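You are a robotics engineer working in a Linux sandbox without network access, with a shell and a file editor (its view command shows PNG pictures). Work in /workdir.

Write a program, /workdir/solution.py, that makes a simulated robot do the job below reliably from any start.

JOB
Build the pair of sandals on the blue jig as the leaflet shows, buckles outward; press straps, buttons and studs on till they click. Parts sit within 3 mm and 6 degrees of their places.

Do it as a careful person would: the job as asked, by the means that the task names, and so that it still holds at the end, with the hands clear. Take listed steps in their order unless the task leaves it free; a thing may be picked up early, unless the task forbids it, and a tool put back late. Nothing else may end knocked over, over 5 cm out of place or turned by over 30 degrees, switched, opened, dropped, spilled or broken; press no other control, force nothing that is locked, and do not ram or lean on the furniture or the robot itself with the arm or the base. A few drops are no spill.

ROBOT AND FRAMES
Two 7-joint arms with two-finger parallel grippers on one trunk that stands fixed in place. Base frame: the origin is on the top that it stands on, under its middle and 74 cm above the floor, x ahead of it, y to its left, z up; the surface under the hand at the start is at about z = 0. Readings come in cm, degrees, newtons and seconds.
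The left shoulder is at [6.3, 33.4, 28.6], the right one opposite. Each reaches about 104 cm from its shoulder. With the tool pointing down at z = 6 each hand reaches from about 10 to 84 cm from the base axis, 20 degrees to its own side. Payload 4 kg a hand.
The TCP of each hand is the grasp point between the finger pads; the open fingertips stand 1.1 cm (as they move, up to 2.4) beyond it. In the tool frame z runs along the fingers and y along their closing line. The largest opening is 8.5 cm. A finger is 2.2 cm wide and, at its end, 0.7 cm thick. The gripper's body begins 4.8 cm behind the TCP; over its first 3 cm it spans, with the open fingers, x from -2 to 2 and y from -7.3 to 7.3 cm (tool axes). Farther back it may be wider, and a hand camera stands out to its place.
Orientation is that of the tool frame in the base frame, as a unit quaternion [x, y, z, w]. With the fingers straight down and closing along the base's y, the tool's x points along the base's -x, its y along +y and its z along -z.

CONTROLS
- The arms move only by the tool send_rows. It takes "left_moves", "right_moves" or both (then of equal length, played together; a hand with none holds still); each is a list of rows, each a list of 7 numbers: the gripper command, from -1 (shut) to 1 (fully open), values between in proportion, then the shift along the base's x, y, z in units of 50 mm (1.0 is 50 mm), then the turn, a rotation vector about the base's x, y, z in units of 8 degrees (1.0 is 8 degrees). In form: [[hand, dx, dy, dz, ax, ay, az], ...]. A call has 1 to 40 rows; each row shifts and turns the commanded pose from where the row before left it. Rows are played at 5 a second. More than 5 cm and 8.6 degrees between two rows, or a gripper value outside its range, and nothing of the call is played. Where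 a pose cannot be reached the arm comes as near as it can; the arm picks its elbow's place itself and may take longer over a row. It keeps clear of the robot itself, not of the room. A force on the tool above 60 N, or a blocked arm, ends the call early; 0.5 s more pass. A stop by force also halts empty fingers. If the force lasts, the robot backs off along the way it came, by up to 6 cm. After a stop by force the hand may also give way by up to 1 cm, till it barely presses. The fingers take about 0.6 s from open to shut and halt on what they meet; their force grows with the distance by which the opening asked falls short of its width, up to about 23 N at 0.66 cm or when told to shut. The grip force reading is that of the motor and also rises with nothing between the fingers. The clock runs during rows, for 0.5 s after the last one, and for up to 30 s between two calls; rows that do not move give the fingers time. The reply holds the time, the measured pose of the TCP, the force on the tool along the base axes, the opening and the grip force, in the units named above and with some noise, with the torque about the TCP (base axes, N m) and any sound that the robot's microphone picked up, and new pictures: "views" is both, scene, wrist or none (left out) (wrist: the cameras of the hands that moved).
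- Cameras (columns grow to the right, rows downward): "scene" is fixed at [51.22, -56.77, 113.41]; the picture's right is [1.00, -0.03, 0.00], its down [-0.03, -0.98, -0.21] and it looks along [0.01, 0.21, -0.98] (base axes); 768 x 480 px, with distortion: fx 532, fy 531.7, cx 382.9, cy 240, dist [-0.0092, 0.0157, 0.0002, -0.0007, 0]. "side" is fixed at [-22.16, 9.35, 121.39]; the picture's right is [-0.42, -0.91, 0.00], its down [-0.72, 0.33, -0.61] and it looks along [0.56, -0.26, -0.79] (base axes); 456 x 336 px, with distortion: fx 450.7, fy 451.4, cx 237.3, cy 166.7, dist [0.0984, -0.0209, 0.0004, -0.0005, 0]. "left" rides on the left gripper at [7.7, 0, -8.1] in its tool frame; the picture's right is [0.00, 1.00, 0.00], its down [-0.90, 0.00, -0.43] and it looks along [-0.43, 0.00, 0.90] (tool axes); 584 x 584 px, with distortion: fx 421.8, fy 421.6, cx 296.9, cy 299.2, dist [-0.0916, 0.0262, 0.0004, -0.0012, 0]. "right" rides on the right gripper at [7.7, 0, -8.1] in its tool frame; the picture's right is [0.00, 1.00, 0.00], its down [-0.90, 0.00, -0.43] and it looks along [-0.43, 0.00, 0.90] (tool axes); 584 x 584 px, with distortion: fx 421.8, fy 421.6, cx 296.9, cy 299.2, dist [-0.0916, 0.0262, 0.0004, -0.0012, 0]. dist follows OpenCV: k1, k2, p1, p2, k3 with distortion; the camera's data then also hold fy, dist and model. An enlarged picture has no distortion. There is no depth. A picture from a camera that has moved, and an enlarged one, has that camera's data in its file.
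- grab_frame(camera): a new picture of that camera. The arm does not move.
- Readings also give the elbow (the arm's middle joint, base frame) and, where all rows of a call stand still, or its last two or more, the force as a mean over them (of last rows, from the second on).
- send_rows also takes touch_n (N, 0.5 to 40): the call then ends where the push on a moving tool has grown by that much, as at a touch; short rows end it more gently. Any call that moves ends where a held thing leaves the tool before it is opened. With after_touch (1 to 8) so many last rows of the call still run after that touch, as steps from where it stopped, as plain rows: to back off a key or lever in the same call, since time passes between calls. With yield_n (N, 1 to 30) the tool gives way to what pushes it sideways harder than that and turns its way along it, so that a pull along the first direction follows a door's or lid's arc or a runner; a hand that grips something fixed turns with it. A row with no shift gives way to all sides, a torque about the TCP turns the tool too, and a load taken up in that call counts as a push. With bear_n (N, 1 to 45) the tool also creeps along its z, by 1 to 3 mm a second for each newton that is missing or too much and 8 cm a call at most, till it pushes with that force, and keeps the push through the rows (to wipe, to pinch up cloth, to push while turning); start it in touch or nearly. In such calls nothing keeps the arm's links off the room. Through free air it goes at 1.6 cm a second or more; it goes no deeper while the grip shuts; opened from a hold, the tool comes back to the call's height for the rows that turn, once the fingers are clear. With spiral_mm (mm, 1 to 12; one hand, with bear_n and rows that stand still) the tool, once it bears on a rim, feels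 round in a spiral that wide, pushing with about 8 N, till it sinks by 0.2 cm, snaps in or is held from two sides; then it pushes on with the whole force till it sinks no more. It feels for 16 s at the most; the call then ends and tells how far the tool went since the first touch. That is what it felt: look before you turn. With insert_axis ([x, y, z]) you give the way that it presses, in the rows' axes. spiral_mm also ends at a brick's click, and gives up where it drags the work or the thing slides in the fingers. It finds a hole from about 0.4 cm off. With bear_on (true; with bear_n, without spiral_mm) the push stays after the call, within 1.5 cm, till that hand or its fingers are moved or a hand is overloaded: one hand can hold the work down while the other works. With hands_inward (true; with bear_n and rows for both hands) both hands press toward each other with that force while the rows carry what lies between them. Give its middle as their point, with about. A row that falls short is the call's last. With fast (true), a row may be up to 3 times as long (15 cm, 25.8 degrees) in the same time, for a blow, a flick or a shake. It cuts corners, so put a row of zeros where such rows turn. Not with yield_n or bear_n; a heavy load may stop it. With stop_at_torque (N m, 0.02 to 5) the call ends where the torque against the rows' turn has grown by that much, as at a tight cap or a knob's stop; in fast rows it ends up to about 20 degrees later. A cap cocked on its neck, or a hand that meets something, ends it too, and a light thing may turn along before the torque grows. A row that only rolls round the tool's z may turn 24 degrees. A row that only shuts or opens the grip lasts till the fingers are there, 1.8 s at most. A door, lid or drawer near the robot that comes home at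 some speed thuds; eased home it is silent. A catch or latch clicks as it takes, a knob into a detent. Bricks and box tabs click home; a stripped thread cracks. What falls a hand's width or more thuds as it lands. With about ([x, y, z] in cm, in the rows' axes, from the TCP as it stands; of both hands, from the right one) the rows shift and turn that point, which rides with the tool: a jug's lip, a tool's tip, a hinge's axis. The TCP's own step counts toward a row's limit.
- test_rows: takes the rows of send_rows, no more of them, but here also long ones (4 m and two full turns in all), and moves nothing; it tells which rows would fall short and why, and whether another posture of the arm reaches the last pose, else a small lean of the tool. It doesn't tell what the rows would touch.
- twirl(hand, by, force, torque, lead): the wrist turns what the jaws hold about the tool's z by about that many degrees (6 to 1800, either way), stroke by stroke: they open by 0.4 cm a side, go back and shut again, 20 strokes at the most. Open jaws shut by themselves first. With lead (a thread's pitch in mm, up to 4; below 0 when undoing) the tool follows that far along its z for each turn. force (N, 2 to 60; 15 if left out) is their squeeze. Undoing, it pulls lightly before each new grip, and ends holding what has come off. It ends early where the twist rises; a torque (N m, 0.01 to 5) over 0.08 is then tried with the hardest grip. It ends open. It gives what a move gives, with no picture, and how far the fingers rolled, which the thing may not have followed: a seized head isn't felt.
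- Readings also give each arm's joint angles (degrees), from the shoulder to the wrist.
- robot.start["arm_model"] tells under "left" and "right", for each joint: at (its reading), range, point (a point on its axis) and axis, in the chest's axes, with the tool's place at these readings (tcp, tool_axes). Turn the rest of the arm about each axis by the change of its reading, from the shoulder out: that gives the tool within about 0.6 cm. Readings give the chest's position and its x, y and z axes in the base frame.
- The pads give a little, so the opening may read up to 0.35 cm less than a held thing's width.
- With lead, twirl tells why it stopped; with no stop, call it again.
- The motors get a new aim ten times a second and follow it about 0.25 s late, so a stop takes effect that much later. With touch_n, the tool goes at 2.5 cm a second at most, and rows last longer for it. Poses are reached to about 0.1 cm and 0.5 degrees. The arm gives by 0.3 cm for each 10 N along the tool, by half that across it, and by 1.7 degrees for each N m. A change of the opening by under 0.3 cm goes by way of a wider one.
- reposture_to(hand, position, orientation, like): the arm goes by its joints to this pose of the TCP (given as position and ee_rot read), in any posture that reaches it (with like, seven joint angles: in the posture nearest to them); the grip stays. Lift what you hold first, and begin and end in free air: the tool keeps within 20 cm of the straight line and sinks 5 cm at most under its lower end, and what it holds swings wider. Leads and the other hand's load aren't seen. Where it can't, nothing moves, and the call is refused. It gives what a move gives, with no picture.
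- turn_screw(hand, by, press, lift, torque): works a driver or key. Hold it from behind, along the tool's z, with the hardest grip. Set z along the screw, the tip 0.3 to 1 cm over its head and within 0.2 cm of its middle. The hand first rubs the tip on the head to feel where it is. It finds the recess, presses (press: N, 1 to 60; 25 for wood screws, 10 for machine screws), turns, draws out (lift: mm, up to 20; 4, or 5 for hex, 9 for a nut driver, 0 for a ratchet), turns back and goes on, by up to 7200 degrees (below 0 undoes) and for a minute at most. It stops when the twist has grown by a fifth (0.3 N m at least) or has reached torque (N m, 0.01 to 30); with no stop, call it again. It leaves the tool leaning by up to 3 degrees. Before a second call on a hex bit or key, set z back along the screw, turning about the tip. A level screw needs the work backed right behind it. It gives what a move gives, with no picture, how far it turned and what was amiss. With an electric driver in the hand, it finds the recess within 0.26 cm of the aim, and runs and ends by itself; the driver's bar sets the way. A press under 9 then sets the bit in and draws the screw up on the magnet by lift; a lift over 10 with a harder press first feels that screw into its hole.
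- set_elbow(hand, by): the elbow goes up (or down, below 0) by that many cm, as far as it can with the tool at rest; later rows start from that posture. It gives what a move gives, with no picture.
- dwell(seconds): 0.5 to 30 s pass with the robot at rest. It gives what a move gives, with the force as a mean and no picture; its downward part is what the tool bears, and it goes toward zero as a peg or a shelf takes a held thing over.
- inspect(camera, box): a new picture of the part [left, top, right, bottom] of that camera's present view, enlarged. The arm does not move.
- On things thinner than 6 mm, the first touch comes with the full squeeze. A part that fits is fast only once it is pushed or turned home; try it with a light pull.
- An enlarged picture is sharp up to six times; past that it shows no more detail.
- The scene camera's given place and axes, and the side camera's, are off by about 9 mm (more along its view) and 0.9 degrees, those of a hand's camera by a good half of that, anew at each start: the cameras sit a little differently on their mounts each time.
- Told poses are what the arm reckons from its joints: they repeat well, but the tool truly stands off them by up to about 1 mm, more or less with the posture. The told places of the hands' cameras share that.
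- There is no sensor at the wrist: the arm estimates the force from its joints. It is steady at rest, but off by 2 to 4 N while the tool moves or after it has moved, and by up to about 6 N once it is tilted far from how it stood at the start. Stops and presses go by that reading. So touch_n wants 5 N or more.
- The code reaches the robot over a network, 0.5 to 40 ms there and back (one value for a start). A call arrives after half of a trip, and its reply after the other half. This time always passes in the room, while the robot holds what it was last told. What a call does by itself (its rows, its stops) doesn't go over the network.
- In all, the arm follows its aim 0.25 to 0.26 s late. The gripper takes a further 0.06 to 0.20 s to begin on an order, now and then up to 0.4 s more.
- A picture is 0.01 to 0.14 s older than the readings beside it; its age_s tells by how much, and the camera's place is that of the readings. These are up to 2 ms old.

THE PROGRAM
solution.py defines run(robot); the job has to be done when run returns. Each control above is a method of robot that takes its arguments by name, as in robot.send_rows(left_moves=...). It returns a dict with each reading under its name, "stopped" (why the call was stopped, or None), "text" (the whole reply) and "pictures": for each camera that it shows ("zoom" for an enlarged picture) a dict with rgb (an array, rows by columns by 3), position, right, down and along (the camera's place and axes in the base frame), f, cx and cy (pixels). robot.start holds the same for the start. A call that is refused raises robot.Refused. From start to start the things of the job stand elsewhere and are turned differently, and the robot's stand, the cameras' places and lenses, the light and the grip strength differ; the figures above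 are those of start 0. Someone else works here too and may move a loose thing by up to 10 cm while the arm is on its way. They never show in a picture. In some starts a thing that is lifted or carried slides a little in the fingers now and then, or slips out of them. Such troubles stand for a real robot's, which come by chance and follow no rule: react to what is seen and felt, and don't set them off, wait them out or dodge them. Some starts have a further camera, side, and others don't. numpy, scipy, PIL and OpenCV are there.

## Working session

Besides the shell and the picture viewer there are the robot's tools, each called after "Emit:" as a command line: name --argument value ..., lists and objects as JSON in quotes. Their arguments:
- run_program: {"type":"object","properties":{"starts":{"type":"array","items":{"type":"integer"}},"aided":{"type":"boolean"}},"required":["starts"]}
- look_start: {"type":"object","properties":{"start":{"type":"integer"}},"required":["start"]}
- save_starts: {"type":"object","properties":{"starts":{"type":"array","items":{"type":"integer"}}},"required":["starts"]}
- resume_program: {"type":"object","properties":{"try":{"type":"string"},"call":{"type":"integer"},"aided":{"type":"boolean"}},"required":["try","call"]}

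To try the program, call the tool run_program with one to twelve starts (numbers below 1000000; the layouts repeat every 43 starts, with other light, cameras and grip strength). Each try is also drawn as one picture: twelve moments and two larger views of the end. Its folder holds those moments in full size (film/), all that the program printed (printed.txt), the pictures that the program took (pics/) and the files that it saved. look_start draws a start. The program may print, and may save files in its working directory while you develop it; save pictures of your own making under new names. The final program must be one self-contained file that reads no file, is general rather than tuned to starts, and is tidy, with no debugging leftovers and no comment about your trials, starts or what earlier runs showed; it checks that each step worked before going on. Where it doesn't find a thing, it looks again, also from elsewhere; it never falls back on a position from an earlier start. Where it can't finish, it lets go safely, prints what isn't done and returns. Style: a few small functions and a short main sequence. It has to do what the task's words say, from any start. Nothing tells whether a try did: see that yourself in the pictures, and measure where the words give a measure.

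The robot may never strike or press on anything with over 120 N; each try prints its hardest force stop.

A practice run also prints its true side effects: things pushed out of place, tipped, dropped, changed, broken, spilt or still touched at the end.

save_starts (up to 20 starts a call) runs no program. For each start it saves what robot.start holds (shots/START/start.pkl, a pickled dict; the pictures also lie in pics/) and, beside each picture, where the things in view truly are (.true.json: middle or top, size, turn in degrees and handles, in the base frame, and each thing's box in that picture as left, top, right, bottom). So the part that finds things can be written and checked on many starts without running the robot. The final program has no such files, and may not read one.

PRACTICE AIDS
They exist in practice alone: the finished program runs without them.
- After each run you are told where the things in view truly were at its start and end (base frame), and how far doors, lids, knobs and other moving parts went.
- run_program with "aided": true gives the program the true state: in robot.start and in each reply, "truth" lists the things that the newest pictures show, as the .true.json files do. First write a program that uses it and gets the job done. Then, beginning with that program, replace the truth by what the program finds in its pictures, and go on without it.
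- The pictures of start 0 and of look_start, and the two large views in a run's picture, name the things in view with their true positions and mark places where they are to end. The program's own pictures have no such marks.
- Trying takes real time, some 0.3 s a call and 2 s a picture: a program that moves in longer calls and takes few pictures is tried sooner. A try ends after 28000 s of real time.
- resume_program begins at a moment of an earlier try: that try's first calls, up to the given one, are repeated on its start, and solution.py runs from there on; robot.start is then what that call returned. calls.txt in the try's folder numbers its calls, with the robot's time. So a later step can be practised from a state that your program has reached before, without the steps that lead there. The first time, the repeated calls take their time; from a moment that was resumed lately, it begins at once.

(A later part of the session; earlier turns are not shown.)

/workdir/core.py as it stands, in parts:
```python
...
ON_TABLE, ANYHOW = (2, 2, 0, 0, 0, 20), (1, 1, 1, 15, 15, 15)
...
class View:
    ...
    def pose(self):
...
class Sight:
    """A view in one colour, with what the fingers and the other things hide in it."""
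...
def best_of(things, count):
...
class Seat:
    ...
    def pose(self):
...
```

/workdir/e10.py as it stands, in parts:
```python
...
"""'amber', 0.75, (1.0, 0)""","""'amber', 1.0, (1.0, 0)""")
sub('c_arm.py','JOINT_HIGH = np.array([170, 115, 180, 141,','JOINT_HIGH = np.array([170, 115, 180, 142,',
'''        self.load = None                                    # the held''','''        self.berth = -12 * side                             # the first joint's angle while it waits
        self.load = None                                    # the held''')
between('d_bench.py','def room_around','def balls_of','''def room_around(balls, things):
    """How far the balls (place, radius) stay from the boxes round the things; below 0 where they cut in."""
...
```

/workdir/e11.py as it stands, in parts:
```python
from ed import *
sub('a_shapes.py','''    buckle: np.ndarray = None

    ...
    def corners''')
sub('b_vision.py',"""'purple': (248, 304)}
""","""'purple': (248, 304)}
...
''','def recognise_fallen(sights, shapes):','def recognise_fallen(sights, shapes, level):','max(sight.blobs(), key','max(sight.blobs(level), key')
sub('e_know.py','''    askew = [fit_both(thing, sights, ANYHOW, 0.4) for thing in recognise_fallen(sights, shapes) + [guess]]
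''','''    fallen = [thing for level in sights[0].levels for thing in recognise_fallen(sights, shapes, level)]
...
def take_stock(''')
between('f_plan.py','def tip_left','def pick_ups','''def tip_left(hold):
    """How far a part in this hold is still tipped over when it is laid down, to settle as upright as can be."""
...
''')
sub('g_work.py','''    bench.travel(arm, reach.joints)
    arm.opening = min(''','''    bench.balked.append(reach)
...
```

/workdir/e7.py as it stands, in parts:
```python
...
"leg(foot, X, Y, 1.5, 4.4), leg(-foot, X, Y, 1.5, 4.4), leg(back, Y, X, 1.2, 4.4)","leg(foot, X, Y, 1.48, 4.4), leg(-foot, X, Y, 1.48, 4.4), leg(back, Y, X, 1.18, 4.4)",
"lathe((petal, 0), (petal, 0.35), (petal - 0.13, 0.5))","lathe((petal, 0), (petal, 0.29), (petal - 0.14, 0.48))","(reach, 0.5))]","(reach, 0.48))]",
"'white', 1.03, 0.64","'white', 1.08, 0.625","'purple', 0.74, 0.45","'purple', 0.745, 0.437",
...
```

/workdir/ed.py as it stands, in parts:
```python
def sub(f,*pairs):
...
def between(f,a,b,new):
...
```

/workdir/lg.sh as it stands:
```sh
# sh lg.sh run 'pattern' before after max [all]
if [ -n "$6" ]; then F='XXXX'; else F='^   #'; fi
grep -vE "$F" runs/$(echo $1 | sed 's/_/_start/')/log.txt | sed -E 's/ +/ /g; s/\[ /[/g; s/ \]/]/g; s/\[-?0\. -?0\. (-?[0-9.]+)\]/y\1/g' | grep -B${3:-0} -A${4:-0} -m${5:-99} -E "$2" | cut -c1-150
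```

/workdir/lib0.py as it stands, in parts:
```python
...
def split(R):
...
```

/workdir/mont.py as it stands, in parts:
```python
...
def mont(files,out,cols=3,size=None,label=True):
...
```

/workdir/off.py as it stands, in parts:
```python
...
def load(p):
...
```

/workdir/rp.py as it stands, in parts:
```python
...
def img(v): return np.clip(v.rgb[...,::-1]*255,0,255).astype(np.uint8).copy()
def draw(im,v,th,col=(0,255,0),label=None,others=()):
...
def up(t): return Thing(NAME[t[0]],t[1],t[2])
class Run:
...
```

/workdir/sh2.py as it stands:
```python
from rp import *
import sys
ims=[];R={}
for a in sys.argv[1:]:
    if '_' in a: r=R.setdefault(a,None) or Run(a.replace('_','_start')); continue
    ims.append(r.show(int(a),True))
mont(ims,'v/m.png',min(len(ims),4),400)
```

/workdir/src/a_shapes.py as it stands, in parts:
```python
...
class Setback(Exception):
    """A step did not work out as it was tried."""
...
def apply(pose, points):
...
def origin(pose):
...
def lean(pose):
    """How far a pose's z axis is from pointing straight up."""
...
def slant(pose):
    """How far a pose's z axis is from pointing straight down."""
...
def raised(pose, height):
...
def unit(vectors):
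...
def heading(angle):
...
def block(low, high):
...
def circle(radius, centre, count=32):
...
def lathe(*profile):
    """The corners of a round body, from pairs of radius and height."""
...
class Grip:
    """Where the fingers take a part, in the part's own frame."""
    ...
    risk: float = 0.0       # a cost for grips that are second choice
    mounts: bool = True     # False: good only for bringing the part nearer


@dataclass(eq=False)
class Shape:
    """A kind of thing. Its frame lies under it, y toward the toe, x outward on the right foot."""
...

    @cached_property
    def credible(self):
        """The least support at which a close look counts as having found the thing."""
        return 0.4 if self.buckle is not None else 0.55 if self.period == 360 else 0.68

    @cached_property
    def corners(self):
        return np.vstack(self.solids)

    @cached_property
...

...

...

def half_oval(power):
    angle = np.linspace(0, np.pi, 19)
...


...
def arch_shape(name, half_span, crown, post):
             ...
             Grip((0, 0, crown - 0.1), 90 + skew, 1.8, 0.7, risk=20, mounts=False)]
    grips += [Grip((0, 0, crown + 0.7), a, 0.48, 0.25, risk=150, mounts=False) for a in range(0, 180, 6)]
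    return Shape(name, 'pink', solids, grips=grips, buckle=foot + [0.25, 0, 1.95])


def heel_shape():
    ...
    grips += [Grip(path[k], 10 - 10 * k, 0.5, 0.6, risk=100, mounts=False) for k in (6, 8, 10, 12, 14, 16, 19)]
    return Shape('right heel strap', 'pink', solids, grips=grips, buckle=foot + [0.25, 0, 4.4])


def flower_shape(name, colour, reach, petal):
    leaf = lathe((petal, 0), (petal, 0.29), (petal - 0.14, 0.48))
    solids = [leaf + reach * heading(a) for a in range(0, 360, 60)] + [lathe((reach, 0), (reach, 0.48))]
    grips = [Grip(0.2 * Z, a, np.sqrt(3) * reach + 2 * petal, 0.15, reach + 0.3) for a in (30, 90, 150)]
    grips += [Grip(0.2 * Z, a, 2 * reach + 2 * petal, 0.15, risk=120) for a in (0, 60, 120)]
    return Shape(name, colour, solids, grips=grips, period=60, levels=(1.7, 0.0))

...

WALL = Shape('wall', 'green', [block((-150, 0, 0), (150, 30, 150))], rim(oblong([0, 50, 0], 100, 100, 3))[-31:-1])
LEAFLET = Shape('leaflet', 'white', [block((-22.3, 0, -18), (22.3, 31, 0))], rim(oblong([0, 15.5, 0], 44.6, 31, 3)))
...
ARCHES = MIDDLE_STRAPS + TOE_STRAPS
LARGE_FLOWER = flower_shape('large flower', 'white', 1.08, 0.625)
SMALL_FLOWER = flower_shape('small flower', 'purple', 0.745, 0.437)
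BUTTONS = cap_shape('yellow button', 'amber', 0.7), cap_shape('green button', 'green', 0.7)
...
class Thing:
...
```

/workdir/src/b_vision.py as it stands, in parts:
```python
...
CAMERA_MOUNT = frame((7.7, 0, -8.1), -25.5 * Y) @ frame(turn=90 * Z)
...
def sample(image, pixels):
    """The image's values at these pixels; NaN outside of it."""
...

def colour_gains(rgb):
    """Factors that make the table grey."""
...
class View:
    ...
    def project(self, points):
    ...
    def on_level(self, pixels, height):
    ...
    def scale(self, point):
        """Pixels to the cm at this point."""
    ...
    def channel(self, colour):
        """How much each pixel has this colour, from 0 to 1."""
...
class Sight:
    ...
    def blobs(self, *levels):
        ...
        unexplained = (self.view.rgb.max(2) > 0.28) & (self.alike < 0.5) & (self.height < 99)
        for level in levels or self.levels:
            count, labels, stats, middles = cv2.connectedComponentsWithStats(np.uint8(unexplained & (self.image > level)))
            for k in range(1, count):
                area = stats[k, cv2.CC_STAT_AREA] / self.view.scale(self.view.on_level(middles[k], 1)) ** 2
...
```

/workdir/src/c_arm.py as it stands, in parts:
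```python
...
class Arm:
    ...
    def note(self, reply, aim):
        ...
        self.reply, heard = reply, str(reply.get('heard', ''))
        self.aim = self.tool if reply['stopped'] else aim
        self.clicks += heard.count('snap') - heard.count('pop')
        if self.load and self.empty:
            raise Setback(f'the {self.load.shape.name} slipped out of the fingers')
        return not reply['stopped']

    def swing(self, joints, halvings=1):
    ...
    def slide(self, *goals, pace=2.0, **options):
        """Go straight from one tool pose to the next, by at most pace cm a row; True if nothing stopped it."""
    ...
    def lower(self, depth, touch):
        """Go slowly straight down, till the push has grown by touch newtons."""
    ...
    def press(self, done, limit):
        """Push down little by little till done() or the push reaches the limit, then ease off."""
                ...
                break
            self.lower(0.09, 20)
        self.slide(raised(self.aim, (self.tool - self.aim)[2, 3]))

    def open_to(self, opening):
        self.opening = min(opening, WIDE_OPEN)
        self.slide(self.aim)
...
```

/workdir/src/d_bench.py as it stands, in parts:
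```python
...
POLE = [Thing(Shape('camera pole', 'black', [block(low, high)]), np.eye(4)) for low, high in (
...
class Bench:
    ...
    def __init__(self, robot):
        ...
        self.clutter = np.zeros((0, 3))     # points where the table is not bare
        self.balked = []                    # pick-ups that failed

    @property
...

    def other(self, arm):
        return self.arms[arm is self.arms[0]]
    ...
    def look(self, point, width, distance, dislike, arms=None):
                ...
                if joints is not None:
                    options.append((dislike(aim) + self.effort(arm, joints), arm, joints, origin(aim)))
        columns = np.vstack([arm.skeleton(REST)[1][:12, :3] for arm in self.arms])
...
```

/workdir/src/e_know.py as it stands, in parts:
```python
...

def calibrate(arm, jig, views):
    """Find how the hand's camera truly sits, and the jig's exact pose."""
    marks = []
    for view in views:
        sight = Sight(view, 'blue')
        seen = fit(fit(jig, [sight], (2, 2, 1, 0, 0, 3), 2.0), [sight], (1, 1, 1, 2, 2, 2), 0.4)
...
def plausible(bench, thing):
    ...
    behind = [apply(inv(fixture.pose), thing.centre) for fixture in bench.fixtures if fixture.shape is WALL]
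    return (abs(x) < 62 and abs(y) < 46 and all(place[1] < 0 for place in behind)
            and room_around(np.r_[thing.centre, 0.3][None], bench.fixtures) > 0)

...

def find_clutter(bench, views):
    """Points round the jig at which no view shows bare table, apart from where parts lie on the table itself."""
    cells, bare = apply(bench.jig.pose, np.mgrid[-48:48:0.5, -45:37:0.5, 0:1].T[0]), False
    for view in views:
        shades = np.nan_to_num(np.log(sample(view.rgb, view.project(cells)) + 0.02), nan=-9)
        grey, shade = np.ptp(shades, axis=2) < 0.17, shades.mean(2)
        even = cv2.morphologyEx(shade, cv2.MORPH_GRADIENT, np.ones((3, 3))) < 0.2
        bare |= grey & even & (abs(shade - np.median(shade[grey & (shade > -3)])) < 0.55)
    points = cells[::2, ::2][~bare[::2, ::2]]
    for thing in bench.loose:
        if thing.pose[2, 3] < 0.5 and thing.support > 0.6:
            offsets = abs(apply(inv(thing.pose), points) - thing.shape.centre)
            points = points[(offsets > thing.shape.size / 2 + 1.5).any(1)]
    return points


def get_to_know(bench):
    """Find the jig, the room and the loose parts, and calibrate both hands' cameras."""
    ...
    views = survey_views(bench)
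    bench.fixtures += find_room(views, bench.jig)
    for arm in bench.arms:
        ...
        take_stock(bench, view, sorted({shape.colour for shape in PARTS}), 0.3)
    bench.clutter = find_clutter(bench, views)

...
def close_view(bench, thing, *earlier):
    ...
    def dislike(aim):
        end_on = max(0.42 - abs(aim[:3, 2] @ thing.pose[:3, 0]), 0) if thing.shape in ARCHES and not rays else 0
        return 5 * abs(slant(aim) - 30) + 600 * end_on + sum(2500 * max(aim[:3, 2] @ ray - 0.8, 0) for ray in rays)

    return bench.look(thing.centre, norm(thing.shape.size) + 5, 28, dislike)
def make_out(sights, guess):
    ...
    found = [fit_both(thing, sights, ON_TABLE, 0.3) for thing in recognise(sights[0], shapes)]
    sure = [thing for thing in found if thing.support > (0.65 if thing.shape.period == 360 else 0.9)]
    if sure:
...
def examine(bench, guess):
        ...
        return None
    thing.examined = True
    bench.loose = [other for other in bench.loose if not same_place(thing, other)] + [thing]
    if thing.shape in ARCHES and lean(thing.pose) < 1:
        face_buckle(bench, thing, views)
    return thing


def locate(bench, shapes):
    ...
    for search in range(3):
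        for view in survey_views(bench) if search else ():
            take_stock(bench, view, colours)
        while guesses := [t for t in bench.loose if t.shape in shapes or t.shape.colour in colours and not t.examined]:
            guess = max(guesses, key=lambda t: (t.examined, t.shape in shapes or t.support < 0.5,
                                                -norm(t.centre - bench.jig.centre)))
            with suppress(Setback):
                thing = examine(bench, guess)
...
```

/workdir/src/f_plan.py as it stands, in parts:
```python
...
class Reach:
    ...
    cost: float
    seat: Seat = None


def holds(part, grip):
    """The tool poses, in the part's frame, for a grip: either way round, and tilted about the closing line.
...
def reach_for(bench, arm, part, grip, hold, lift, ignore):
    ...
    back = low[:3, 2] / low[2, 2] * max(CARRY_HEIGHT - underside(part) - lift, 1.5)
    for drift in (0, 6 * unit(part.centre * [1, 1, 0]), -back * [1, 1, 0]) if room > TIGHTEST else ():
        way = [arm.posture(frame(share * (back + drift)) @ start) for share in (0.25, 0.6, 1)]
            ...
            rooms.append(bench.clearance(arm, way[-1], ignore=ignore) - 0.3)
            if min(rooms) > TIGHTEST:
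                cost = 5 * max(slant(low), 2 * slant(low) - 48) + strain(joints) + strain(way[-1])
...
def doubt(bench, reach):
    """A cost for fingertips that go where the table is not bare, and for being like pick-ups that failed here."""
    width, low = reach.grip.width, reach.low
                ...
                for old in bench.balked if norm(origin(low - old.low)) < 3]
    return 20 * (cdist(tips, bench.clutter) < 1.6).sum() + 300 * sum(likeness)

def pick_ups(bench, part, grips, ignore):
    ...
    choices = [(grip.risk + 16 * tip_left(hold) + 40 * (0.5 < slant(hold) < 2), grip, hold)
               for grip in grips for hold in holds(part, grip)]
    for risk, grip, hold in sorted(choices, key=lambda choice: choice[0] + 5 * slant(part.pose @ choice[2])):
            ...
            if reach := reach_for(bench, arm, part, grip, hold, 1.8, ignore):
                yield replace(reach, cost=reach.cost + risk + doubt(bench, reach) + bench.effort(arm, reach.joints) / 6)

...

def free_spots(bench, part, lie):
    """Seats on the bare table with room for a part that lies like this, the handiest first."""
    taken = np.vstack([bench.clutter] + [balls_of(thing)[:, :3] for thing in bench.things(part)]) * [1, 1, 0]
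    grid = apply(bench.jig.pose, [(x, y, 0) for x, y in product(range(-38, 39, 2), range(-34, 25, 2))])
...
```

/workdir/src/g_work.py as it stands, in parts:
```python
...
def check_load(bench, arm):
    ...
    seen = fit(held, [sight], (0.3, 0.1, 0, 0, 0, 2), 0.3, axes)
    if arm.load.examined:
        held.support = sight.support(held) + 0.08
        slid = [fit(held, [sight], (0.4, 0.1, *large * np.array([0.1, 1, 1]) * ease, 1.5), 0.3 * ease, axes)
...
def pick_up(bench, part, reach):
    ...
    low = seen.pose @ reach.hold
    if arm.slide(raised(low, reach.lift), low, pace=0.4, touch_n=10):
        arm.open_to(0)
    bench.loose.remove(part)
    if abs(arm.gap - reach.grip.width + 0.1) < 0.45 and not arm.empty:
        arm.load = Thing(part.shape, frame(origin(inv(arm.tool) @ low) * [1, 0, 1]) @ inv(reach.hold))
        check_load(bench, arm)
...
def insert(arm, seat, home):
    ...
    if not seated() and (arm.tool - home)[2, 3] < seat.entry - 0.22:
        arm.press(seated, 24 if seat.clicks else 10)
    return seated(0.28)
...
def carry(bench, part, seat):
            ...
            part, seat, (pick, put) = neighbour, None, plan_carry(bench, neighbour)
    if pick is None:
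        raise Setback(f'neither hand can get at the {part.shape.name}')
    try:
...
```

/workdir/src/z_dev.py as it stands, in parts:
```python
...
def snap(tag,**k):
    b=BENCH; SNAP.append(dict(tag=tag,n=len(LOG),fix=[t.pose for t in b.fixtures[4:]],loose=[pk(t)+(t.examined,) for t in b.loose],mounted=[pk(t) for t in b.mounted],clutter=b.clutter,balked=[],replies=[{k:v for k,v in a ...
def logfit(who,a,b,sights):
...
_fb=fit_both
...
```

View /workdir/v/m.png

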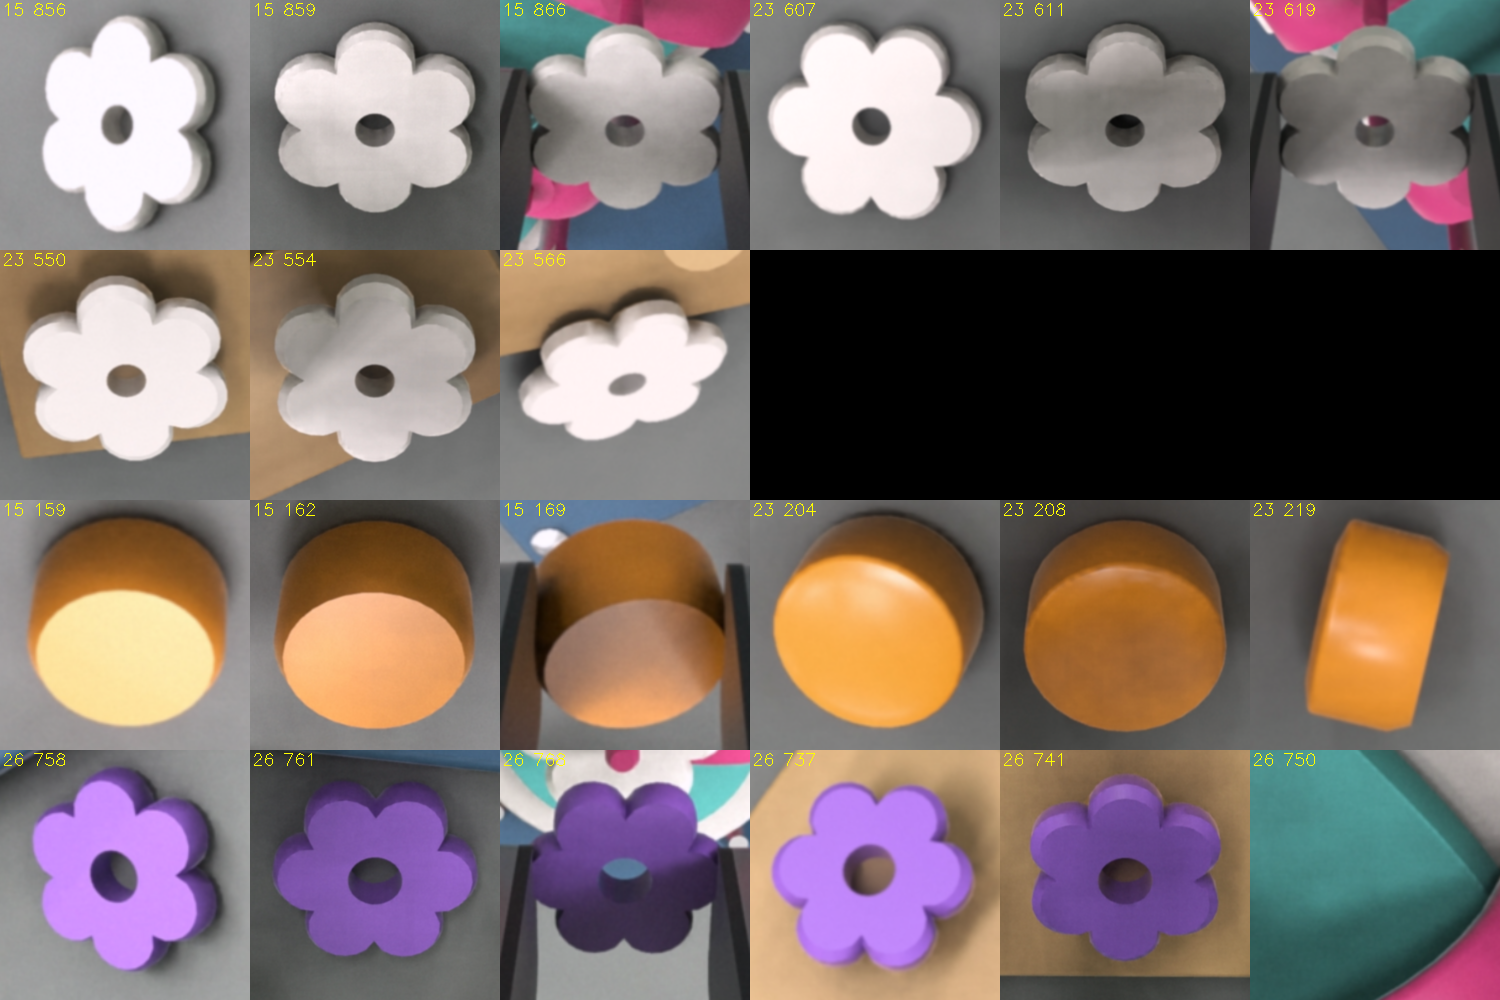

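```bash
cd /workdir && sh lg.sh 016_2 'large flower is no longer' 4 14 1 | cut -c1-125; echo; sh lg.sh 016_20 'finds no way' 7 2 1 all; grep -c REFUSED runs/016*/log.txt | grep -v ':0'; python3 - <<'E'
import re,glob,collections
S=collections.defaultdict(list)
for f in glob.glob('/workdir/runs/01[56]*/log.txt'):
    for l in open(f):
        m=re.match(r'  INS (\w+) (.*) (OK|MISS) #\d+ \[.*\] (.*)',l)
        if m and m[3]=='OK' and (k:=re.search(r'(\S+)/(\S+)<snap',m[4])):
            F=[float(x) for x in re.findall(r'/(-?\d+)',m[4].split('<')[0])]; S[m[2]].append((max(F),float(k[1])))
        elif m and m[3]=='MISS' and not re.search('start(6|9|16)/',f): print(f[14:26],l[:110].strip())
for k,v in S.items(): print(k,len(v),'F',sorted(x[0] for x in v)[-6:],'z',sorted(x[1] for x in v)[:4])
E
```

```text
 see #447 #449 large flower (0.98) -> large flower [65.62 -24.79 0.05] y64.7 0.00 cpu 0.2
 see #453 #455 large flower (0.80) -> large flower [72.61 -24.25 0.] y22.3 0.77 cpu 4.4
PLAN large flower [72.61 -24.25 0.] y22.3 0.77 right tilt 1 cost 289 16 home cpu 0.4
 fit #458 pick_up large flower y0. y-0. 0.00
Setback: the large flower is no longer where it was.
 see #463 #465 large flower (0.77) -> large flower [72.61 -24.25 0.] y22.3 0.00 cpu 0.1
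 see #469 #471 large flower (0.95) -> large flower [67.63 -20.11 0.] y27.7 0.88 cpu 4.7
PLAN large flower [67.63 -20.11 0.] y27.7 0.88 left tilt 30 cost 718 182 home cpu 3.3
 fit #475 pick_up large flower [0. 0.05 0.] y-0.2 1.00
 load #478 [-0.12 -0.03 0.] y-2.5 0.97
Setback: the large flower slipped out of the fingers.
 see #483 #485 large flower (0.97) -> large flower [63.38 -20.02 0.41] y24.2 0.01 cpu 0.1
 see #489 #491 large flower (0.26) -> large flower [64.94 0.51 1.7] y15.2 0.09 cpu 4.2
 see #493 #495 large flower (0.92) -> large flower [37.02 6.3 1.7] y8.8 0.91 cpu 0.2
PLAN large flower [37.02 6.3 1.7] y8.8 0.91 left tilt 0 cost 8 60 home cpu 1.1
 fit #498 pick_up large flower [-0. 0.06 0.] y-0. 0.99
 load #501 [0. -0.02 0.] y-0.1 0.91
 load #505 y0. y0. 0.65
 load #507 y0. y-0. 0.77

 see #437 #440 left heel strap (0.83) -> left heel strap [18.52 34.65 -0.] y-147.9 0.94 cpu 0.7
PLAN left heel strap [18.52 34.65 -0.] y-147.9 0.94 right tilt 10 cost 84 67 home cpu 0.2
 #441 t998 repo l p[37.33 26.34 54.72] F[2. 1. -3.] gap 8.50 [24 0 12 62 0 110 35] 
 #442 t999 repo r p[24.2 21.22 19.22] F[-2. -1. -2.] gap 8.50 [72 24 1 117 7 -2 43] 
 REFUSED reposture_to it found no way there; nothing moved [64. 40. -0. 54. 22. 75. -102.]
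 #444 t1004 repo r p[34.92 24.39 22.6] F[-1. 0. -0.] gap 8.50 [68 32 2 86 14 36 -29] 
 REFUSED reposture_to it found no way there; nothing moved [64. 40. -0. 54. 22. 75. -102.]
Setback: the right arm finds no way.
 #446 t1005 repo l p[37.33 26.34 54.72] F[3. 0. -2.] gap 8.50 [24 0 12 62 0 110 35] 
 #447 t1008 repo r p[21.94 30.86 19.4] F[0. -1. 0.] gap 8.50 [67 45 -1 65 -21 61 -61] 
runs/016_start14/log.txt:3
runs/016_start16/log.txt:2
runs/016_start20/log.txt:2
runs/016_start28/log.txt:2
runs/016_start6/log.txt:4
016_start15/ INS left heel strap MISS #395 [-0.04 -0.04] 1.14/2
016_start20/ INS left toe strap MISS #751 [ 0.14 -0.09] 1.62/-2
016_start23/ INS right middle strap MISS #455 [ 0.   -0.02] 1.11/1
016_start23/ INS right middle strap MISS #460 [-0.02  0.01] 1.05/4
016_start23/ INS right middle strap MISS #465 [-0.02 -0.  ] 1.09/4
015_start3/l INS left toe strap MISS #297 [ 0.04 -0.03] 0.02/3 -0.07/5<snap> -0.05/5<pop>
middle strap 26 F [4.0, 5.0, 6.0, 6.0, 6.0, 6.0] z [-0.05, -0.04, -0.04, -0.03]
toe strap 22 F [4.0, 4.0, 4.0, 6.0, 6.0, 6.0] z [-0.08, -0.07, -0.05, -0.04]
button 19 F [5.0, 5.0, 5.0, 5.0, 6.0, 6.0] z [-0.15, -0.01, -0.01, -0.01]
stud 18 F [3.0, 3.0, 4.0, 4.0, 4.0, 6.0] z [-0.01, -0.0, 0.0, 0.01]
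heel strap 23 F [5.0, 5.0, 6.0, 6.0, 7.0, 8.0] z [-0.06, -0.06, -0.05, -0.05]
```

```bash
cd /workdir && for d in runs/016*; do echo -n "${d#runs/016_start}: $(( $(grep -c slipped $d/log.txt) - $(grep -c '! DROP' $d/log.txt) ))/$(grep -c ^PLAN $d/log.txt); "; done; echo; sh lg.sh 016_23 'INS right middle' 3 0 4 | cut -c1-100;  sh lg.sh 016_23 'PLAN right middle' 0 3 4; python3 sh2.py 016_23 455 016_2 453 455 469
```

```text
14: 0/38; 15: 1/49; 16: 0/39; 2: 4/27; 20: 2/43; 23: 3/34; 24: 1/38; 26: 2/32; 27: 0/31; 28: 0/25; 6: 0/36; 9: 0/38; 
 load #453 y0. y-0. 0.93
 load #455 y-0. y-0. 0.74
 fit #455 aim_at right sole [0.1 0.01 -0.02] y0.1 0.99
 INS right middle strap MISS #455 [0. -0.02] 1.11/1
 load #460 y-0. y0. 0.74
 fit #460 aim_at right sole [0.08 -0.01 0.02] y0.1 0.98
 INS right middle strap MISS #460 [-0.02 0.01] 1.05/4
 load #465 y-0. y0. 0.73
 fit #465 aim_at right sole [0.1 0.02 -0.01] y0.1 0.99
 INS right middle strap MISS #465 [-0.02 -0.] 1.09/4
 load #470 y0. y0. 0.74
 fit #470 aim_at right sole [0.11 -0.01 0.01] y0.1 0.98
 INS right middle strap OK #470 [-0.01 -0.05] -0.03/6<snap>
PLAN right middle strap [14.87 -62.03 -0.] y90.4 0.93 right tilt 10 cost 86 87 home cpu 0.1
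 fit #446 pick_up right middle strap [0.06 -0.03 -0.] y-0.1 1.00
 load #449 [0.12 0.06 0.] y0.2 0.78
 load #453 y0. y-0. 0.93
```

View /workdir/v/m.png

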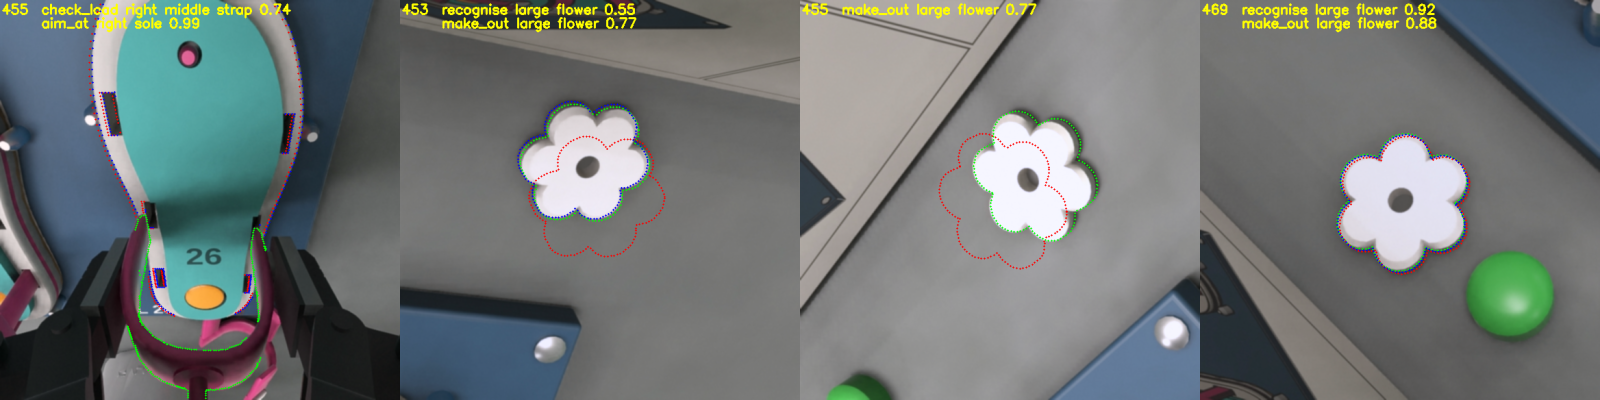

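```bash
cd /workdir && cp -r src src_016 && cat > t50.py <<'E'
from t46 import *
def fl(name,colour,reach,petal,wall,ins,top=.5):
    leaf=lathe((petal,0),(petal,wall),(petal-ins,top))
    return Shape(name,colour,[leaf+reach*heading(a) for a in range(0,360,60)]+[lathe((reach,0),(reach,top))],period=60)
for nm,col,reach,petal in ('small','purple',.745,.437),('large','white',1.08,.625):
    E=[(up(b),[Sight(mk(d),col) for d in vs]) for name,n,b,vs in D if nm in b[0] and abs(b[1][2,3]-1.75)<.2 and lean(b[1])<1]
    for wall,ins,dp in (.29,.14,0),(.35,.1,0),(.4,.08,0),(.4,.08,-.02),(.44,.06,-.02):
        sh=fl(nm,col,reach,petal+dp,wall,ins); A=[];B=[];zs=[]
        for t,si in E:
            t=Thing(sh,raised(t.pose,1.7-t.pose[2,3])); A.append(S._fb(t,si,ON_TABLE,.3).support); u=S._fb(t,si,(1,1,1,0,0,10),.3); B.append(u.support); zs.append(u.pose[2,3]-1.7)
        print(nm,len(E),wall,ins,dp,'sup %.3f min %.2f free %.3f z %.3f sd %.3f'%(np.mean(A),min(A),np.mean(B),np.mean(zs),np.std(zs)))
    print(np.round(zs,2))
E
python3 t50.py 2>&1 | grep -v '  fit'
```

```text
small 21 0.29 0.14 0 sup 0.920 min 0.73 free 0.912 z 0.091 sd 0.040
small 21 0.35 0.1 0 sup 0.815 min 0.62 free 0.806 z 0.058 sd 0.038
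small 21 0.4 0.08 0 sup 0.702 min 0.48 free 0.664 z 0.032 sd 0.038
small 21 0.4 0.08 -0.02 sup 0.864 min 0.72 free 0.867 z 0.032 sd 0.039
small 21 0.44 0.06 -0.02 sup 0.783 min 0.58 free 0.789 z 0.009 sd 0.039
[ 0.03  0.02  0.04 -0.02  0.01  0.01  0.06  0.05 -0.02  0.04 -0.02  0.03 -0.09  0.03  0.07  0.01  0.02  0.01  0.03 -0.05 -0.05]
large 23 0.29 0.14 0 sup 0.933 min 0.88 free 0.932 z 0.041 sd 0.053
large 23 0.35 0.1 0 sup 0.928 min 0.87 free 0.929 z 0.008 sd 0.052
large 23 0.4 0.08 0 sup 0.930 min 0.88 free 0.930 z -0.016 sd 0.052
large 23 0.4 0.08 -0.02 sup 0.943 min 0.88 free 0.944 z -0.016 sd 0.052
large 23 0.44 0.06 -0.02 sup 0.927 min 0.58 free 0.942 z -0.038 sd 0.052
[-0.02 -0.02 -0.03 -0.1  -0.06 -0.04 -0.1  -0.04 -0.07 -0.06  0.01 -0.01 -0.07 -0.14 -0.1   0.03  0.01  0.03 -0.04  0.08  0.01 -0.11 -0.04]
```

```bash
cd /workdir && python3 - <<'E'
s=open('t50.py').read()
s=s.replace("for wall,ins,dp in (.29,.14,0),(.35,.1,0),(.4,.08,0),(.4,.08,-.02),(.44,.06,-.02):","for wall,ins,dp,dr in (.38,.08,-.02,-.015),(.38,.08,-.035,0),(.38,.08,-.035,-.015),(.38,.08,-.01,-.03),(.38,.08,-.05,.015),(.34,.1,-.02,-.015):").replace("fl(nm,col,reach,petal+dp","fl(nm,col,reach+dr,petal+dp").replace("wall,ins,dp,'sup","wall,ins,dp,dr,'sup").replace("    print(np.round(zs,2))\n","")
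open('t50.py','w').write(s)
E
python3 t50.py 2>&1 | grep -v '  fit'; grep -h -B1 '  load' runs/016*/log.txt | grep -oE 'gap (2\.[01][0-9]|3\.[01][0-9])' | sort | uniq -c | tr -s ' ' | tr '\n' ';'
```

```text
small 21 0.38 0.08 -0.02 -0.015 sup 0.905 min 0.78 free 0.909 z 0.042 sd 0.039
small 21 0.38 0.08 -0.035 0 sup 0.904 min 0.77 free 0.911 z 0.041 sd 0.040
small 21 0.38 0.08 -0.035 -0.015 sup 0.847 min 0.73 free 0.859 z 0.041 sd 0.040
small 21 0.38 0.08 -0.01 -0.03 sup 0.906 min 0.76 free 0.911 z 0.041 sd 0.039
small 21 0.38 0.08 -0.05 0.015 sup 0.866 min 0.73 free 0.878 z 0.042 sd 0.039
small 21 0.34 0.1 -0.02 -0.015 sup 0.923 min 0.78 free 0.932 z 0.061 sd 0.039
large 23 0.38 0.08 -0.02 -0.015 sup 0.927 min 0.54 free 0.944 z -0.008 sd 0.051
large 23 0.38 0.08 -0.035 0 sup 0.922 min 0.53 free 0.940 z -0.005 sd 0.050
large 23 0.38 0.08 -0.035 -0.015 sup 0.884 min 0.58 free 0.876 z 0.004 sd 0.051
large 23 0.38 0.08 -0.01 -0.03 sup 0.927 min 0.56 free 0.944 z -0.008 sd 0.051
large 23 0.38 0.08 -0.05 0.015 sup 0.906 min 0.59 free 0.918 z -0.001 sd 0.050
large 23 0.34 0.1 -0.02 -0.015 sup 0.932 min 0.61 free 0.930 z 0.014 sd 0.051
 55 gap 2.00; 7 gap 2.01; 2 gap 2.05; 2 gap 2.09; 3 gap 2.12; 10 gap 2.13; 17 gap 2.15; 40 gap 2.16; 5 gap 2.17; 1 gap 3.08; 17 gap 3.18; 19 gap 3.19;
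```

```bash
cd /workdir && cat ed.py && cat build.sh && cat > e1.py <<'E'
from ed import *
sub('a_shapes.py',
"""    mounts: bool = True     # False: good only for bringing the part nearer
""","""    mounts: bool = True     # False: good only for bringing the part nearer
    leans: tuple = (0, 181)     # how far the part may be tipped over
""",
"""def half_oval(power):""",'''def leg_grips(foot, height):
    """Pinches on either leg of a strap that has fallen over."""
    return [Grip(side * foot + height * Z, angle, width, 0.5, risk=250, mounts=False, leans=(45, 135))
            for side in (1, -1) for angle, width in ((0, 0.4), (90, 1.5))]


def half_oval(power):''',
"""    grips += [Grip((0, 0, crown + 0.7), a, 0.48, 0.25, risk=150, mounts=False) for a in range(0, 180, 6)]
    return Shape(name, 'pink', solids, grips=grips, buckle""",
"""    grips += [Grip((0, 0, crown + 0.7), a, 0.48, 0.25, risk=150, mounts=False, leans=(0, 30)) for a in range(0, 180, 6)]
    return Shape(name, 'pink', solids, grips=grips + leg_grips(foot, 0.3), buckle""",
"""    return Shape('right heel strap', 'pink', solids, grips=grips, buckle""","""    return Shape('right heel strap', 'pink', solids, grips=grips + leg_grips(foot, 1.6), buckle""",
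"(petal, 0.29), (petal - 0.14, 0.48))","(petal, 0.36), (petal - 0.09, 0.5))",
"(reach, 0.48))]","(reach, 0.5))]",
"2 * petal, 0.15, reach + 0.3)","2 * petal + 0.05, 0.22, reach + 0.3)",
"2 * petal, 0.15, risk=120)","2 * petal, 0.22, risk=120)",
"1.08, 0.625)","1.08, 0.61)","0.745, 0.437)","0.735, 0.415)",
'''    @cached_property
    def corners(self):
        return np.vstack(self.solids)
''','''    @cached_property
    def certain(self):
        """The support above which no other way for the thing to lie needs to be tried."""
        return {360: 0.65, 60: 0.78, 30: 0.9}[self.period]

    @cached_property
    def corners(self):
        return np.vstack(self.solids)
''')
sub('b_vision.py',
'''def colour_gains(rgb):''','''def bulk(mask, radius):
    """What discs of this radius can cover within a mask."""
    core = cv2.distanceTransform(np.uint8(mask), cv2.DIST_L2, 5) > radius
    return mask & (cv2.distanceTransform(np.uint8(~core), cv2.DIST_L2, 5) < radius + 1)


def colour_gains(rgb):''',
'''        for level in levels or self.levels:
            count, labels, stats, middles = cv2.connectedComponentsWithStats(np.uint8(unexplained & (self.image > level)))
''','''        scale = self.view.scale(self.view.on_level(np.array(self.image.shape) / 2, 1))
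        for level in levels or self.levels:
            mask = self.image > level
            if len(self.levels) > 1:        # parts of these colours are small, and may touch the cloth
                mask = bulk(mask & ~bulk(mask, 1.7 * scale), 0.3 * scale)
            count, labels, stats, middles = cv2.connectedComponentsWithStats(np.uint8(mask & unexplained))
''')
sub('c_arm.py',
'''        self.aim = self.tool if reply['stopped'] else aim
''','''        arrived = not reply['stopped'] and 'out of reach' not in reply['text']
        self.aim = aim if arrived else self.tool
''',
"        return not reply['stopped']\n","        return arrived\n",
'''            self.lower(0.09, 20)
        self.slide(raised''','''            self.lower(0.09, 20)
        self.ease_off()

    def ease_off(self):
        self.slide(raised''')
sub('d_bench.py',
'''        self.balked = []                    # pick-ups that failed
''','''        self.cloth = np.zeros((0, 3))       # those of them that the cloth covers
        self.balked = []                    # pick-ups that failed
        self.tightest = TIGHTEST            # less for a part that cannot be got at otherwise
''',
'''    def other(self, arm):''','''    def veil(self, point, eye):
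        """A cost for looking at a point across the cloth."""
        return 25 * (norm((self.cloth - point - 6 * unit(eye - point))[:, :2], axis=1) < 3.5).sum()

    def other(self, arm):''',
"options.append((dislike(aim) + self.effort(arm, joints), arm, joints, origin(aim)))",
"""cost = dislike(aim) + self.veil(point, origin(aim)) + self.effort(arm, joints)
                    options.append((cost, arm, joints, origin(aim)))""")
between('e_know.py','def find_clutter','def get_to_know','''def find_clutter(bench, views):
    """Note the points round the jig at which no view shows bare table, and which of them the cloth covers."""
    cells, bare, amber = apply(bench.jig.pose, np.mgrid[-60:48:0.5, -45:37:0.5, 0:1].T[0]), False, False
    for view in views:
        shades = np.nan_to_num(np.log(sample(view.rgb, view.project(cells)) + 0.02), nan=-9)
        grey, shade = np.ptp(shades, axis=2) < 0.17, shades.mean(2)
        even = cv2.morphologyEx(shade, cv2.MORPH_GRADIENT, np.ones((3, 3))) < 0.2
        bare |= grey & even & (abs(shade - np.median(shade[grey & (shade > -3)])) < 0.55)
        amber |= bulk(sample(view.channel('amber'), view.project(cells)) > 0.8, 4)
    bench.clutter, bench.cloth = cells[::2, ::2][~bare[::2, ::2]], cells[::2, ::2][amber[::2, ::2]]
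    for thing in bench.loose:
        if thing.pose[2, 3] < 0.5 and thing.support > 0.6:
            offsets = abs(apply(inv(thing.pose), bench.clutter) - thing.shape.centre)
            bench.clutter = bench.clutter[(offsets > thing.shape.size / 2 + 1.5).any(1)]


''')
sub('e_know.py',
'''    for view in views:
        take_stock(bench, view, sorted''','''    bench.fixtures = POLE + find_room(views, bench.jig)
    for view in views:
        take_stock(bench, view, sorted''',
"    bench.fixtures += find_room(views, bench.jig)","    bench.fixtures = POLE + find_room(views, bench.jig)",
"    bench.clutter = find_clutter(bench, views)","    find_clutter(bench, views)",
"all(place[1] < 0 for place in behind)\n            and room_around(np.r_[thing.centre, 0.3][None], bench.fixtures) > 0)","all(place[1] < 1 for place in behind)\n            and room_around(np.r_[thing.centre, 0.3][None], bench.fixtures) > 0)",
"thing.support > (0.65 if thing.shape.period == 360 else 0.9)]","thing.support > thing.shape.certain]",
'''    thing.examined = True
    bench.loose = [other for other in bench.loose if not same_place(thing, other)] + [thing]
''','''    bench.loose = [other for other in bench.loose if not same_place(thing, other)] + [thing]
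    if norm(thing.centre - guess.centre) > 2.5 and thing.support < thing.shape.certain:
        return None     # it may have been cut off at the pictures' edges, so it stays a guess
    thing.examined = True
''',
'''        for view in survey_views(bench) if search else ():
            take_stock(bench, view, colours)
''','''        if search:
            bench.loose = [t for t in bench.loose if t.shape.colour not in colours or t.support > t.shape.certain]
            for view in survey_views(bench):
                take_stock(bench, view, colours)
''',
'''            guess = max(guesses, key=lambda t: (t.examined, t.shape in shapes or t.support < 0.5,
                                                -norm(t.centre - bench.jig.centre)))
''','''            guess = max(guesses, key=lambda t: t.examined + (t.support if t.shape in shapes else 0.8 - t.support))
''')
sub('f_plan.py',
'''    seat: Seat = None

''','''    seat: Seat = None
    grounded: bool = False  # whether the fingertips have to go right down to what the part lies on

''',
"if room > TIGHTEST else ():","if room > bench.tightest else ():",
"            if min(rooms) > TIGHTEST:","            if min(rooms) > bench.tightest and min(rooms[-2:]) > TIGHTEST:",
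"               for grip in grips for hold in holds(part, grip)]","               for grip in grips if grip.leans[0] <= lean(part.pose) < grip.leans[1] for hold in holds(part, grip)]",
"                yield replace(reach, cost=reach.cost + risk + doubt(bench, reach) + bench.effort(arm, reach.joints) / 6)",
"""                cost = reach.cost + risk + doubt(bench, reach) + bench.effort(arm, reach.joints) / 6
                yield replace(reach, cost=cost, grounded=lack > 0)""",
'''    """A cost for fingertips that go where the table is not bare, and for being like pick-ups that failed here."""''',
'''    """A cost for clutter under the fingertips or before the camera, and for being like pick-ups that failed here."""''',
"    return 20 * (cdist(tips, bench.clutter) < 1.6).sum() + 300 * sum(likeness)",
"""    veil = bench.veil(tips.mean(0), origin(low @ CAMERA_MOUNT))
    return 20 * (cdist(tips, bench.clutter) < 1.6).sum() + veil / 2 + 300 * sum(likeness)""",
"def free_spots(bench, part, lie):","def free_spots(bench, part, lie):",
"for thing in bench.things(part)]) * [1, 1, 0]","for thing in bench.things()]) * [1, 1, 0]")
sub('g_work.py',
'''    if arm.slide(raised(low, reach.lift), low, pace=0.4, touch_n=10):
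''','''    if arm.slide(raised(low, reach.lift), low, pace=0.4, touch_n=10):
        if reach.grounded:
            arm.lower(0.3, 5)
            arm.ease_off()
''',
"    if arm.load.examined:\n        held.support","    if arm.load.examined or lean(held.pose) > 10:\n        held.support",
"arm.press(seated, 24 if seat.clicks else 10)","arm.press(seated, 16 if seat.clicks else 10)",
'''    if pick is None:
        raise Setback(f'neither''','''    bench.tightest = TIGHTEST if pick else max(bench.tightest - 0.3, -0.95)
    if pick is None:
        raise Setback(f'neither''')
E
python3 e1.py && sh build.sh && sed -n '/^def plausible/,/^def same/p' src/e_know.py
```

```text
def sub(f,*pairs):
    f='/workdir/src/'+f; s=open(f).read()
    for a,b in zip(pairs[::2],pairs[1::2]):
        assert s.count(a)==1,(s.count(a),a)
        s=s.replace(a,b)
    open(f,'w').write(s)
def between(f,a,b,new):
    f='/workdir/src/'+f; s=open(f).read(); i=s.index(a); j=s.index(b,i+1) if b else len(s)
    open(f,'w').write(s[:i]+new+s[j:])
cd /workdir; cat src/[a-y]_*.py > core.py; if [ "$1" = final ]; then cp core.py solution.py; else cat core.py src/z_dev.py > solution.py; fi; python3 -c "import solution"
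def plausible(bench, thing):
    """Whether a part could lie there: near the jig, before the walls and not in the leaflet's place."""
    x, y, _ = apply(inv(bench.jig.pose), thing.centre)
    behind = [apply(inv(fixture.pose), thing.centre) for fixture in bench.fixtures if fixture.shape is WALL]
    return (abs(x) < 62 and abs(y) < 46 and all(place[1] < 1 for place in behind)
            and room_around(np.r_[thing.centre, 0.3][None], bench.fixtures) > 0)


def same_place(thing, other):
```

```bash
cd /workdir && cat > e2.py <<'E'
from ed import *
between('e_know.py','    behind = [apply','def same_place','''    return abs(x) < 62 and abs(y) < 46 and room_around(np.r_[thing.centre, 0][None], bench.fixtures) > -0.6


''')
sub('a_shapes.py',"block((-150, 0, 0), (150, 30, 150))","block((-150, 0, -50), (150, 30, 150))")
sub('d_bench.py',"""cost = dislike(aim) + self.veil(point, origin(aim)) + self.effort(arm, joints)
                    options.append((cost, arm, joints, origin(aim)))""","options.append((dislike(aim) + self.effort(arm, joints), arm, joints, origin(aim)))")
sub('e_know.py',"""        return 5 * abs(slant(aim) - 30) + 600 * end_on + sum(2500 * max(aim[:3, 2] @ ray - 0.8, 0) for ray in rays)
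""","""        alike = sum(max(aim[:3, 2] @ ray - 0.8, 0) for ray in rays)
        return 5 * abs(slant(aim) - 30) + 600 * end_on + 2500 * alike + bench.veil(thing.centre, origin(aim))
""")
sub('z_dev.py',"clutter=b.clutter,","clutter=b.clutter,cloth=b.cloth,")
E
python3 e2.py && sh build.sh && cat > t51.py <<'E'
from sn import *
import time,sys
ims=[]
for d in sorted(glob.glob('runs/016_*'))+sorted(glob.glob('runs/012_*[134]')):
    r=Run(d[5:])
    class R: Refused=KeyError; start=r.start
    b=Bench(R); ns=sorted(r.V); views=[r.view(n) for n in ns[1:7]]
    b.jig=up([f for f in r.fits if f['who']=='calibrate'][-1]['b']); b.mounted=[b.jig]; c=time.process_time()
    with contextlib.redirect_stdout(io.StringIO()):
        b.fixtures=POLE+find_room(views,b.jig); c1=time.process_time()-c
        for v in views: take_stock(b,v,['amber','green'],.3)
        find_clutter(b,views)
    print(d[5:].replace('start',''),'%.1f %.1f'%(c1,time.process_time()-c),[round(norm(origin(inv(b.jig.pose)@f.pose)),1).item() for f in b.fixtures[4:6]],len(b.cloth),' '.join('%s%.0f'%(''.join(w[0] for w in t.shape.name.split()),100*t.support) for t in best_of(b.loose,30)))
    if d[-2:] in('t2','26','t1','14'):
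        v=max(views,key=lambda v:(v.channel('amber')>.9).sum()); im=img(v)
        for u in v.project(b.cloth): cv2.circle(im,tuple(u.astype(int).tolist()),1,(255,0,0),-1)
        for t in b.loose: draw(im,v,t,(0,0,255),'%.2f'%t.support)
        ims.append(im)
mont(ims,'v/m.png',4,400)
E
python3 t51.py
```

```text
016_14 0.5 2.2 [46.1, 46.1] 143 ys100 gs100 gb100 yb100 hc98 hc93 yb75 yb53 yb48 yb47 hc44 gs37 yb34 gb34 gs32 gb32 gb30 yb30
016_15 0.5 2.5 [46.1, 45.4] 137 yb100 ys100 gs100 gb100 hc97 hc96 yb55 hc51 ys49 ys45 hc44 yb38 hc34 yb33 ys30 yb30
016_16 0.4 2.5 [46.1, 46.1] 147 hc100 ys100 yb100 gs100 gb100 hc97 yb74 ys69 yb60 hc45 yb43 hc41 yb39 yb37 yb37 hc31
016_2 0.5 2.6 [45.4, 46.1] 159 hc100 ys100 gs100 gb100 ys97 hc71 ys62 ys53 yb52 ys50 ys47 yb39 hc31
016_20 0.4 2.2 [46.1, 45.4] 143 yb100 hc100 gb100 ys100 gs100 hc84 hc82 yb67 yb64 yb45 hc44 hc41 yb40 ys39 gb34 yb32 gb31 ys31
016_23 0.4 1.9 [46.1, 45.4] 145 hc100 hc100 yb100 gb100 ys100 gs100 yb70 yb65 yb60 yb48 yb48 yb36 ys35 yb34 yb31 yb30
016_24 0.3 1.7 [45.4, 45.4] 144 ys100 hc100 yb100 gb100 gs100 hc92 ys78 yb71 yb63 yb55 yb55 ys47 yb37 ys37 hc37 yb34 hc31
016_26 0.3 2.1 [46.1, 45.4] 129 hc100 ys100 yb100 gs100 gb100 hc96 yb82 ys57 yb56 hc49 hc45 yb44 gs42 yb40 ys40 yb39 hc32 yb32 yb31
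016_27 0.4 2.2 [45.4, 45.4] 145 hc100 yb100 hc100 gs100 gb100 hc100 yb69 yb63 yb61 gs60 yb54 hc50 hc43 hc41 ys37 yb36 yb35 yb33 hc31
016_28 0.4 1.8 [46.8, 47.5] 143 yb100 ys100 hc100 gs100 gb100 hc98 yb64 yb61 ys48 ys47 hc43 yb42 yb33 ys33 yb31 hc30
016_6 0.3 1.5 [44.0, 44.0] 134 yb100 hc100 gb100 gs100 hc79 hc73 yb59 yb57 yb45 hc42 ys39 yb37 gb36 yb34 hc31 yb31 yb30 yb30
016_9 0.3 1.8 [45.4, 45.4] 138 hc100 hc100 hc100 ys100 yb100 gb100 gs100 yb88 yb71 yb56 gs55 hc46 yb36 hc35 yb34 hc34 yb33 yb32 yb31 yb30
012_1 0.4 1.9 [46.8, 46.1] 138 ys100 yb100 hc100 gb100 gs100 hc93 yb63 ys48 ys47 ys47 yb46 hc42 yb38 ys38 ys37
012_3 0.4 1.9 [45.4, 44.7] 136 ys100 hc100 gs100 gb100 hc87 yb85 ys74 yb67 yb66 hc39 yb36 hc32 gb31 yb31 yb30 yb30
012_4 0.4 1.9 [46.1, 45.4] 132 hc100 ys100 yb100 gs100 gb100 hc90 ys79 yb62 yb58 gb58 ys49 hc47 gb46 gb39 gs35
```

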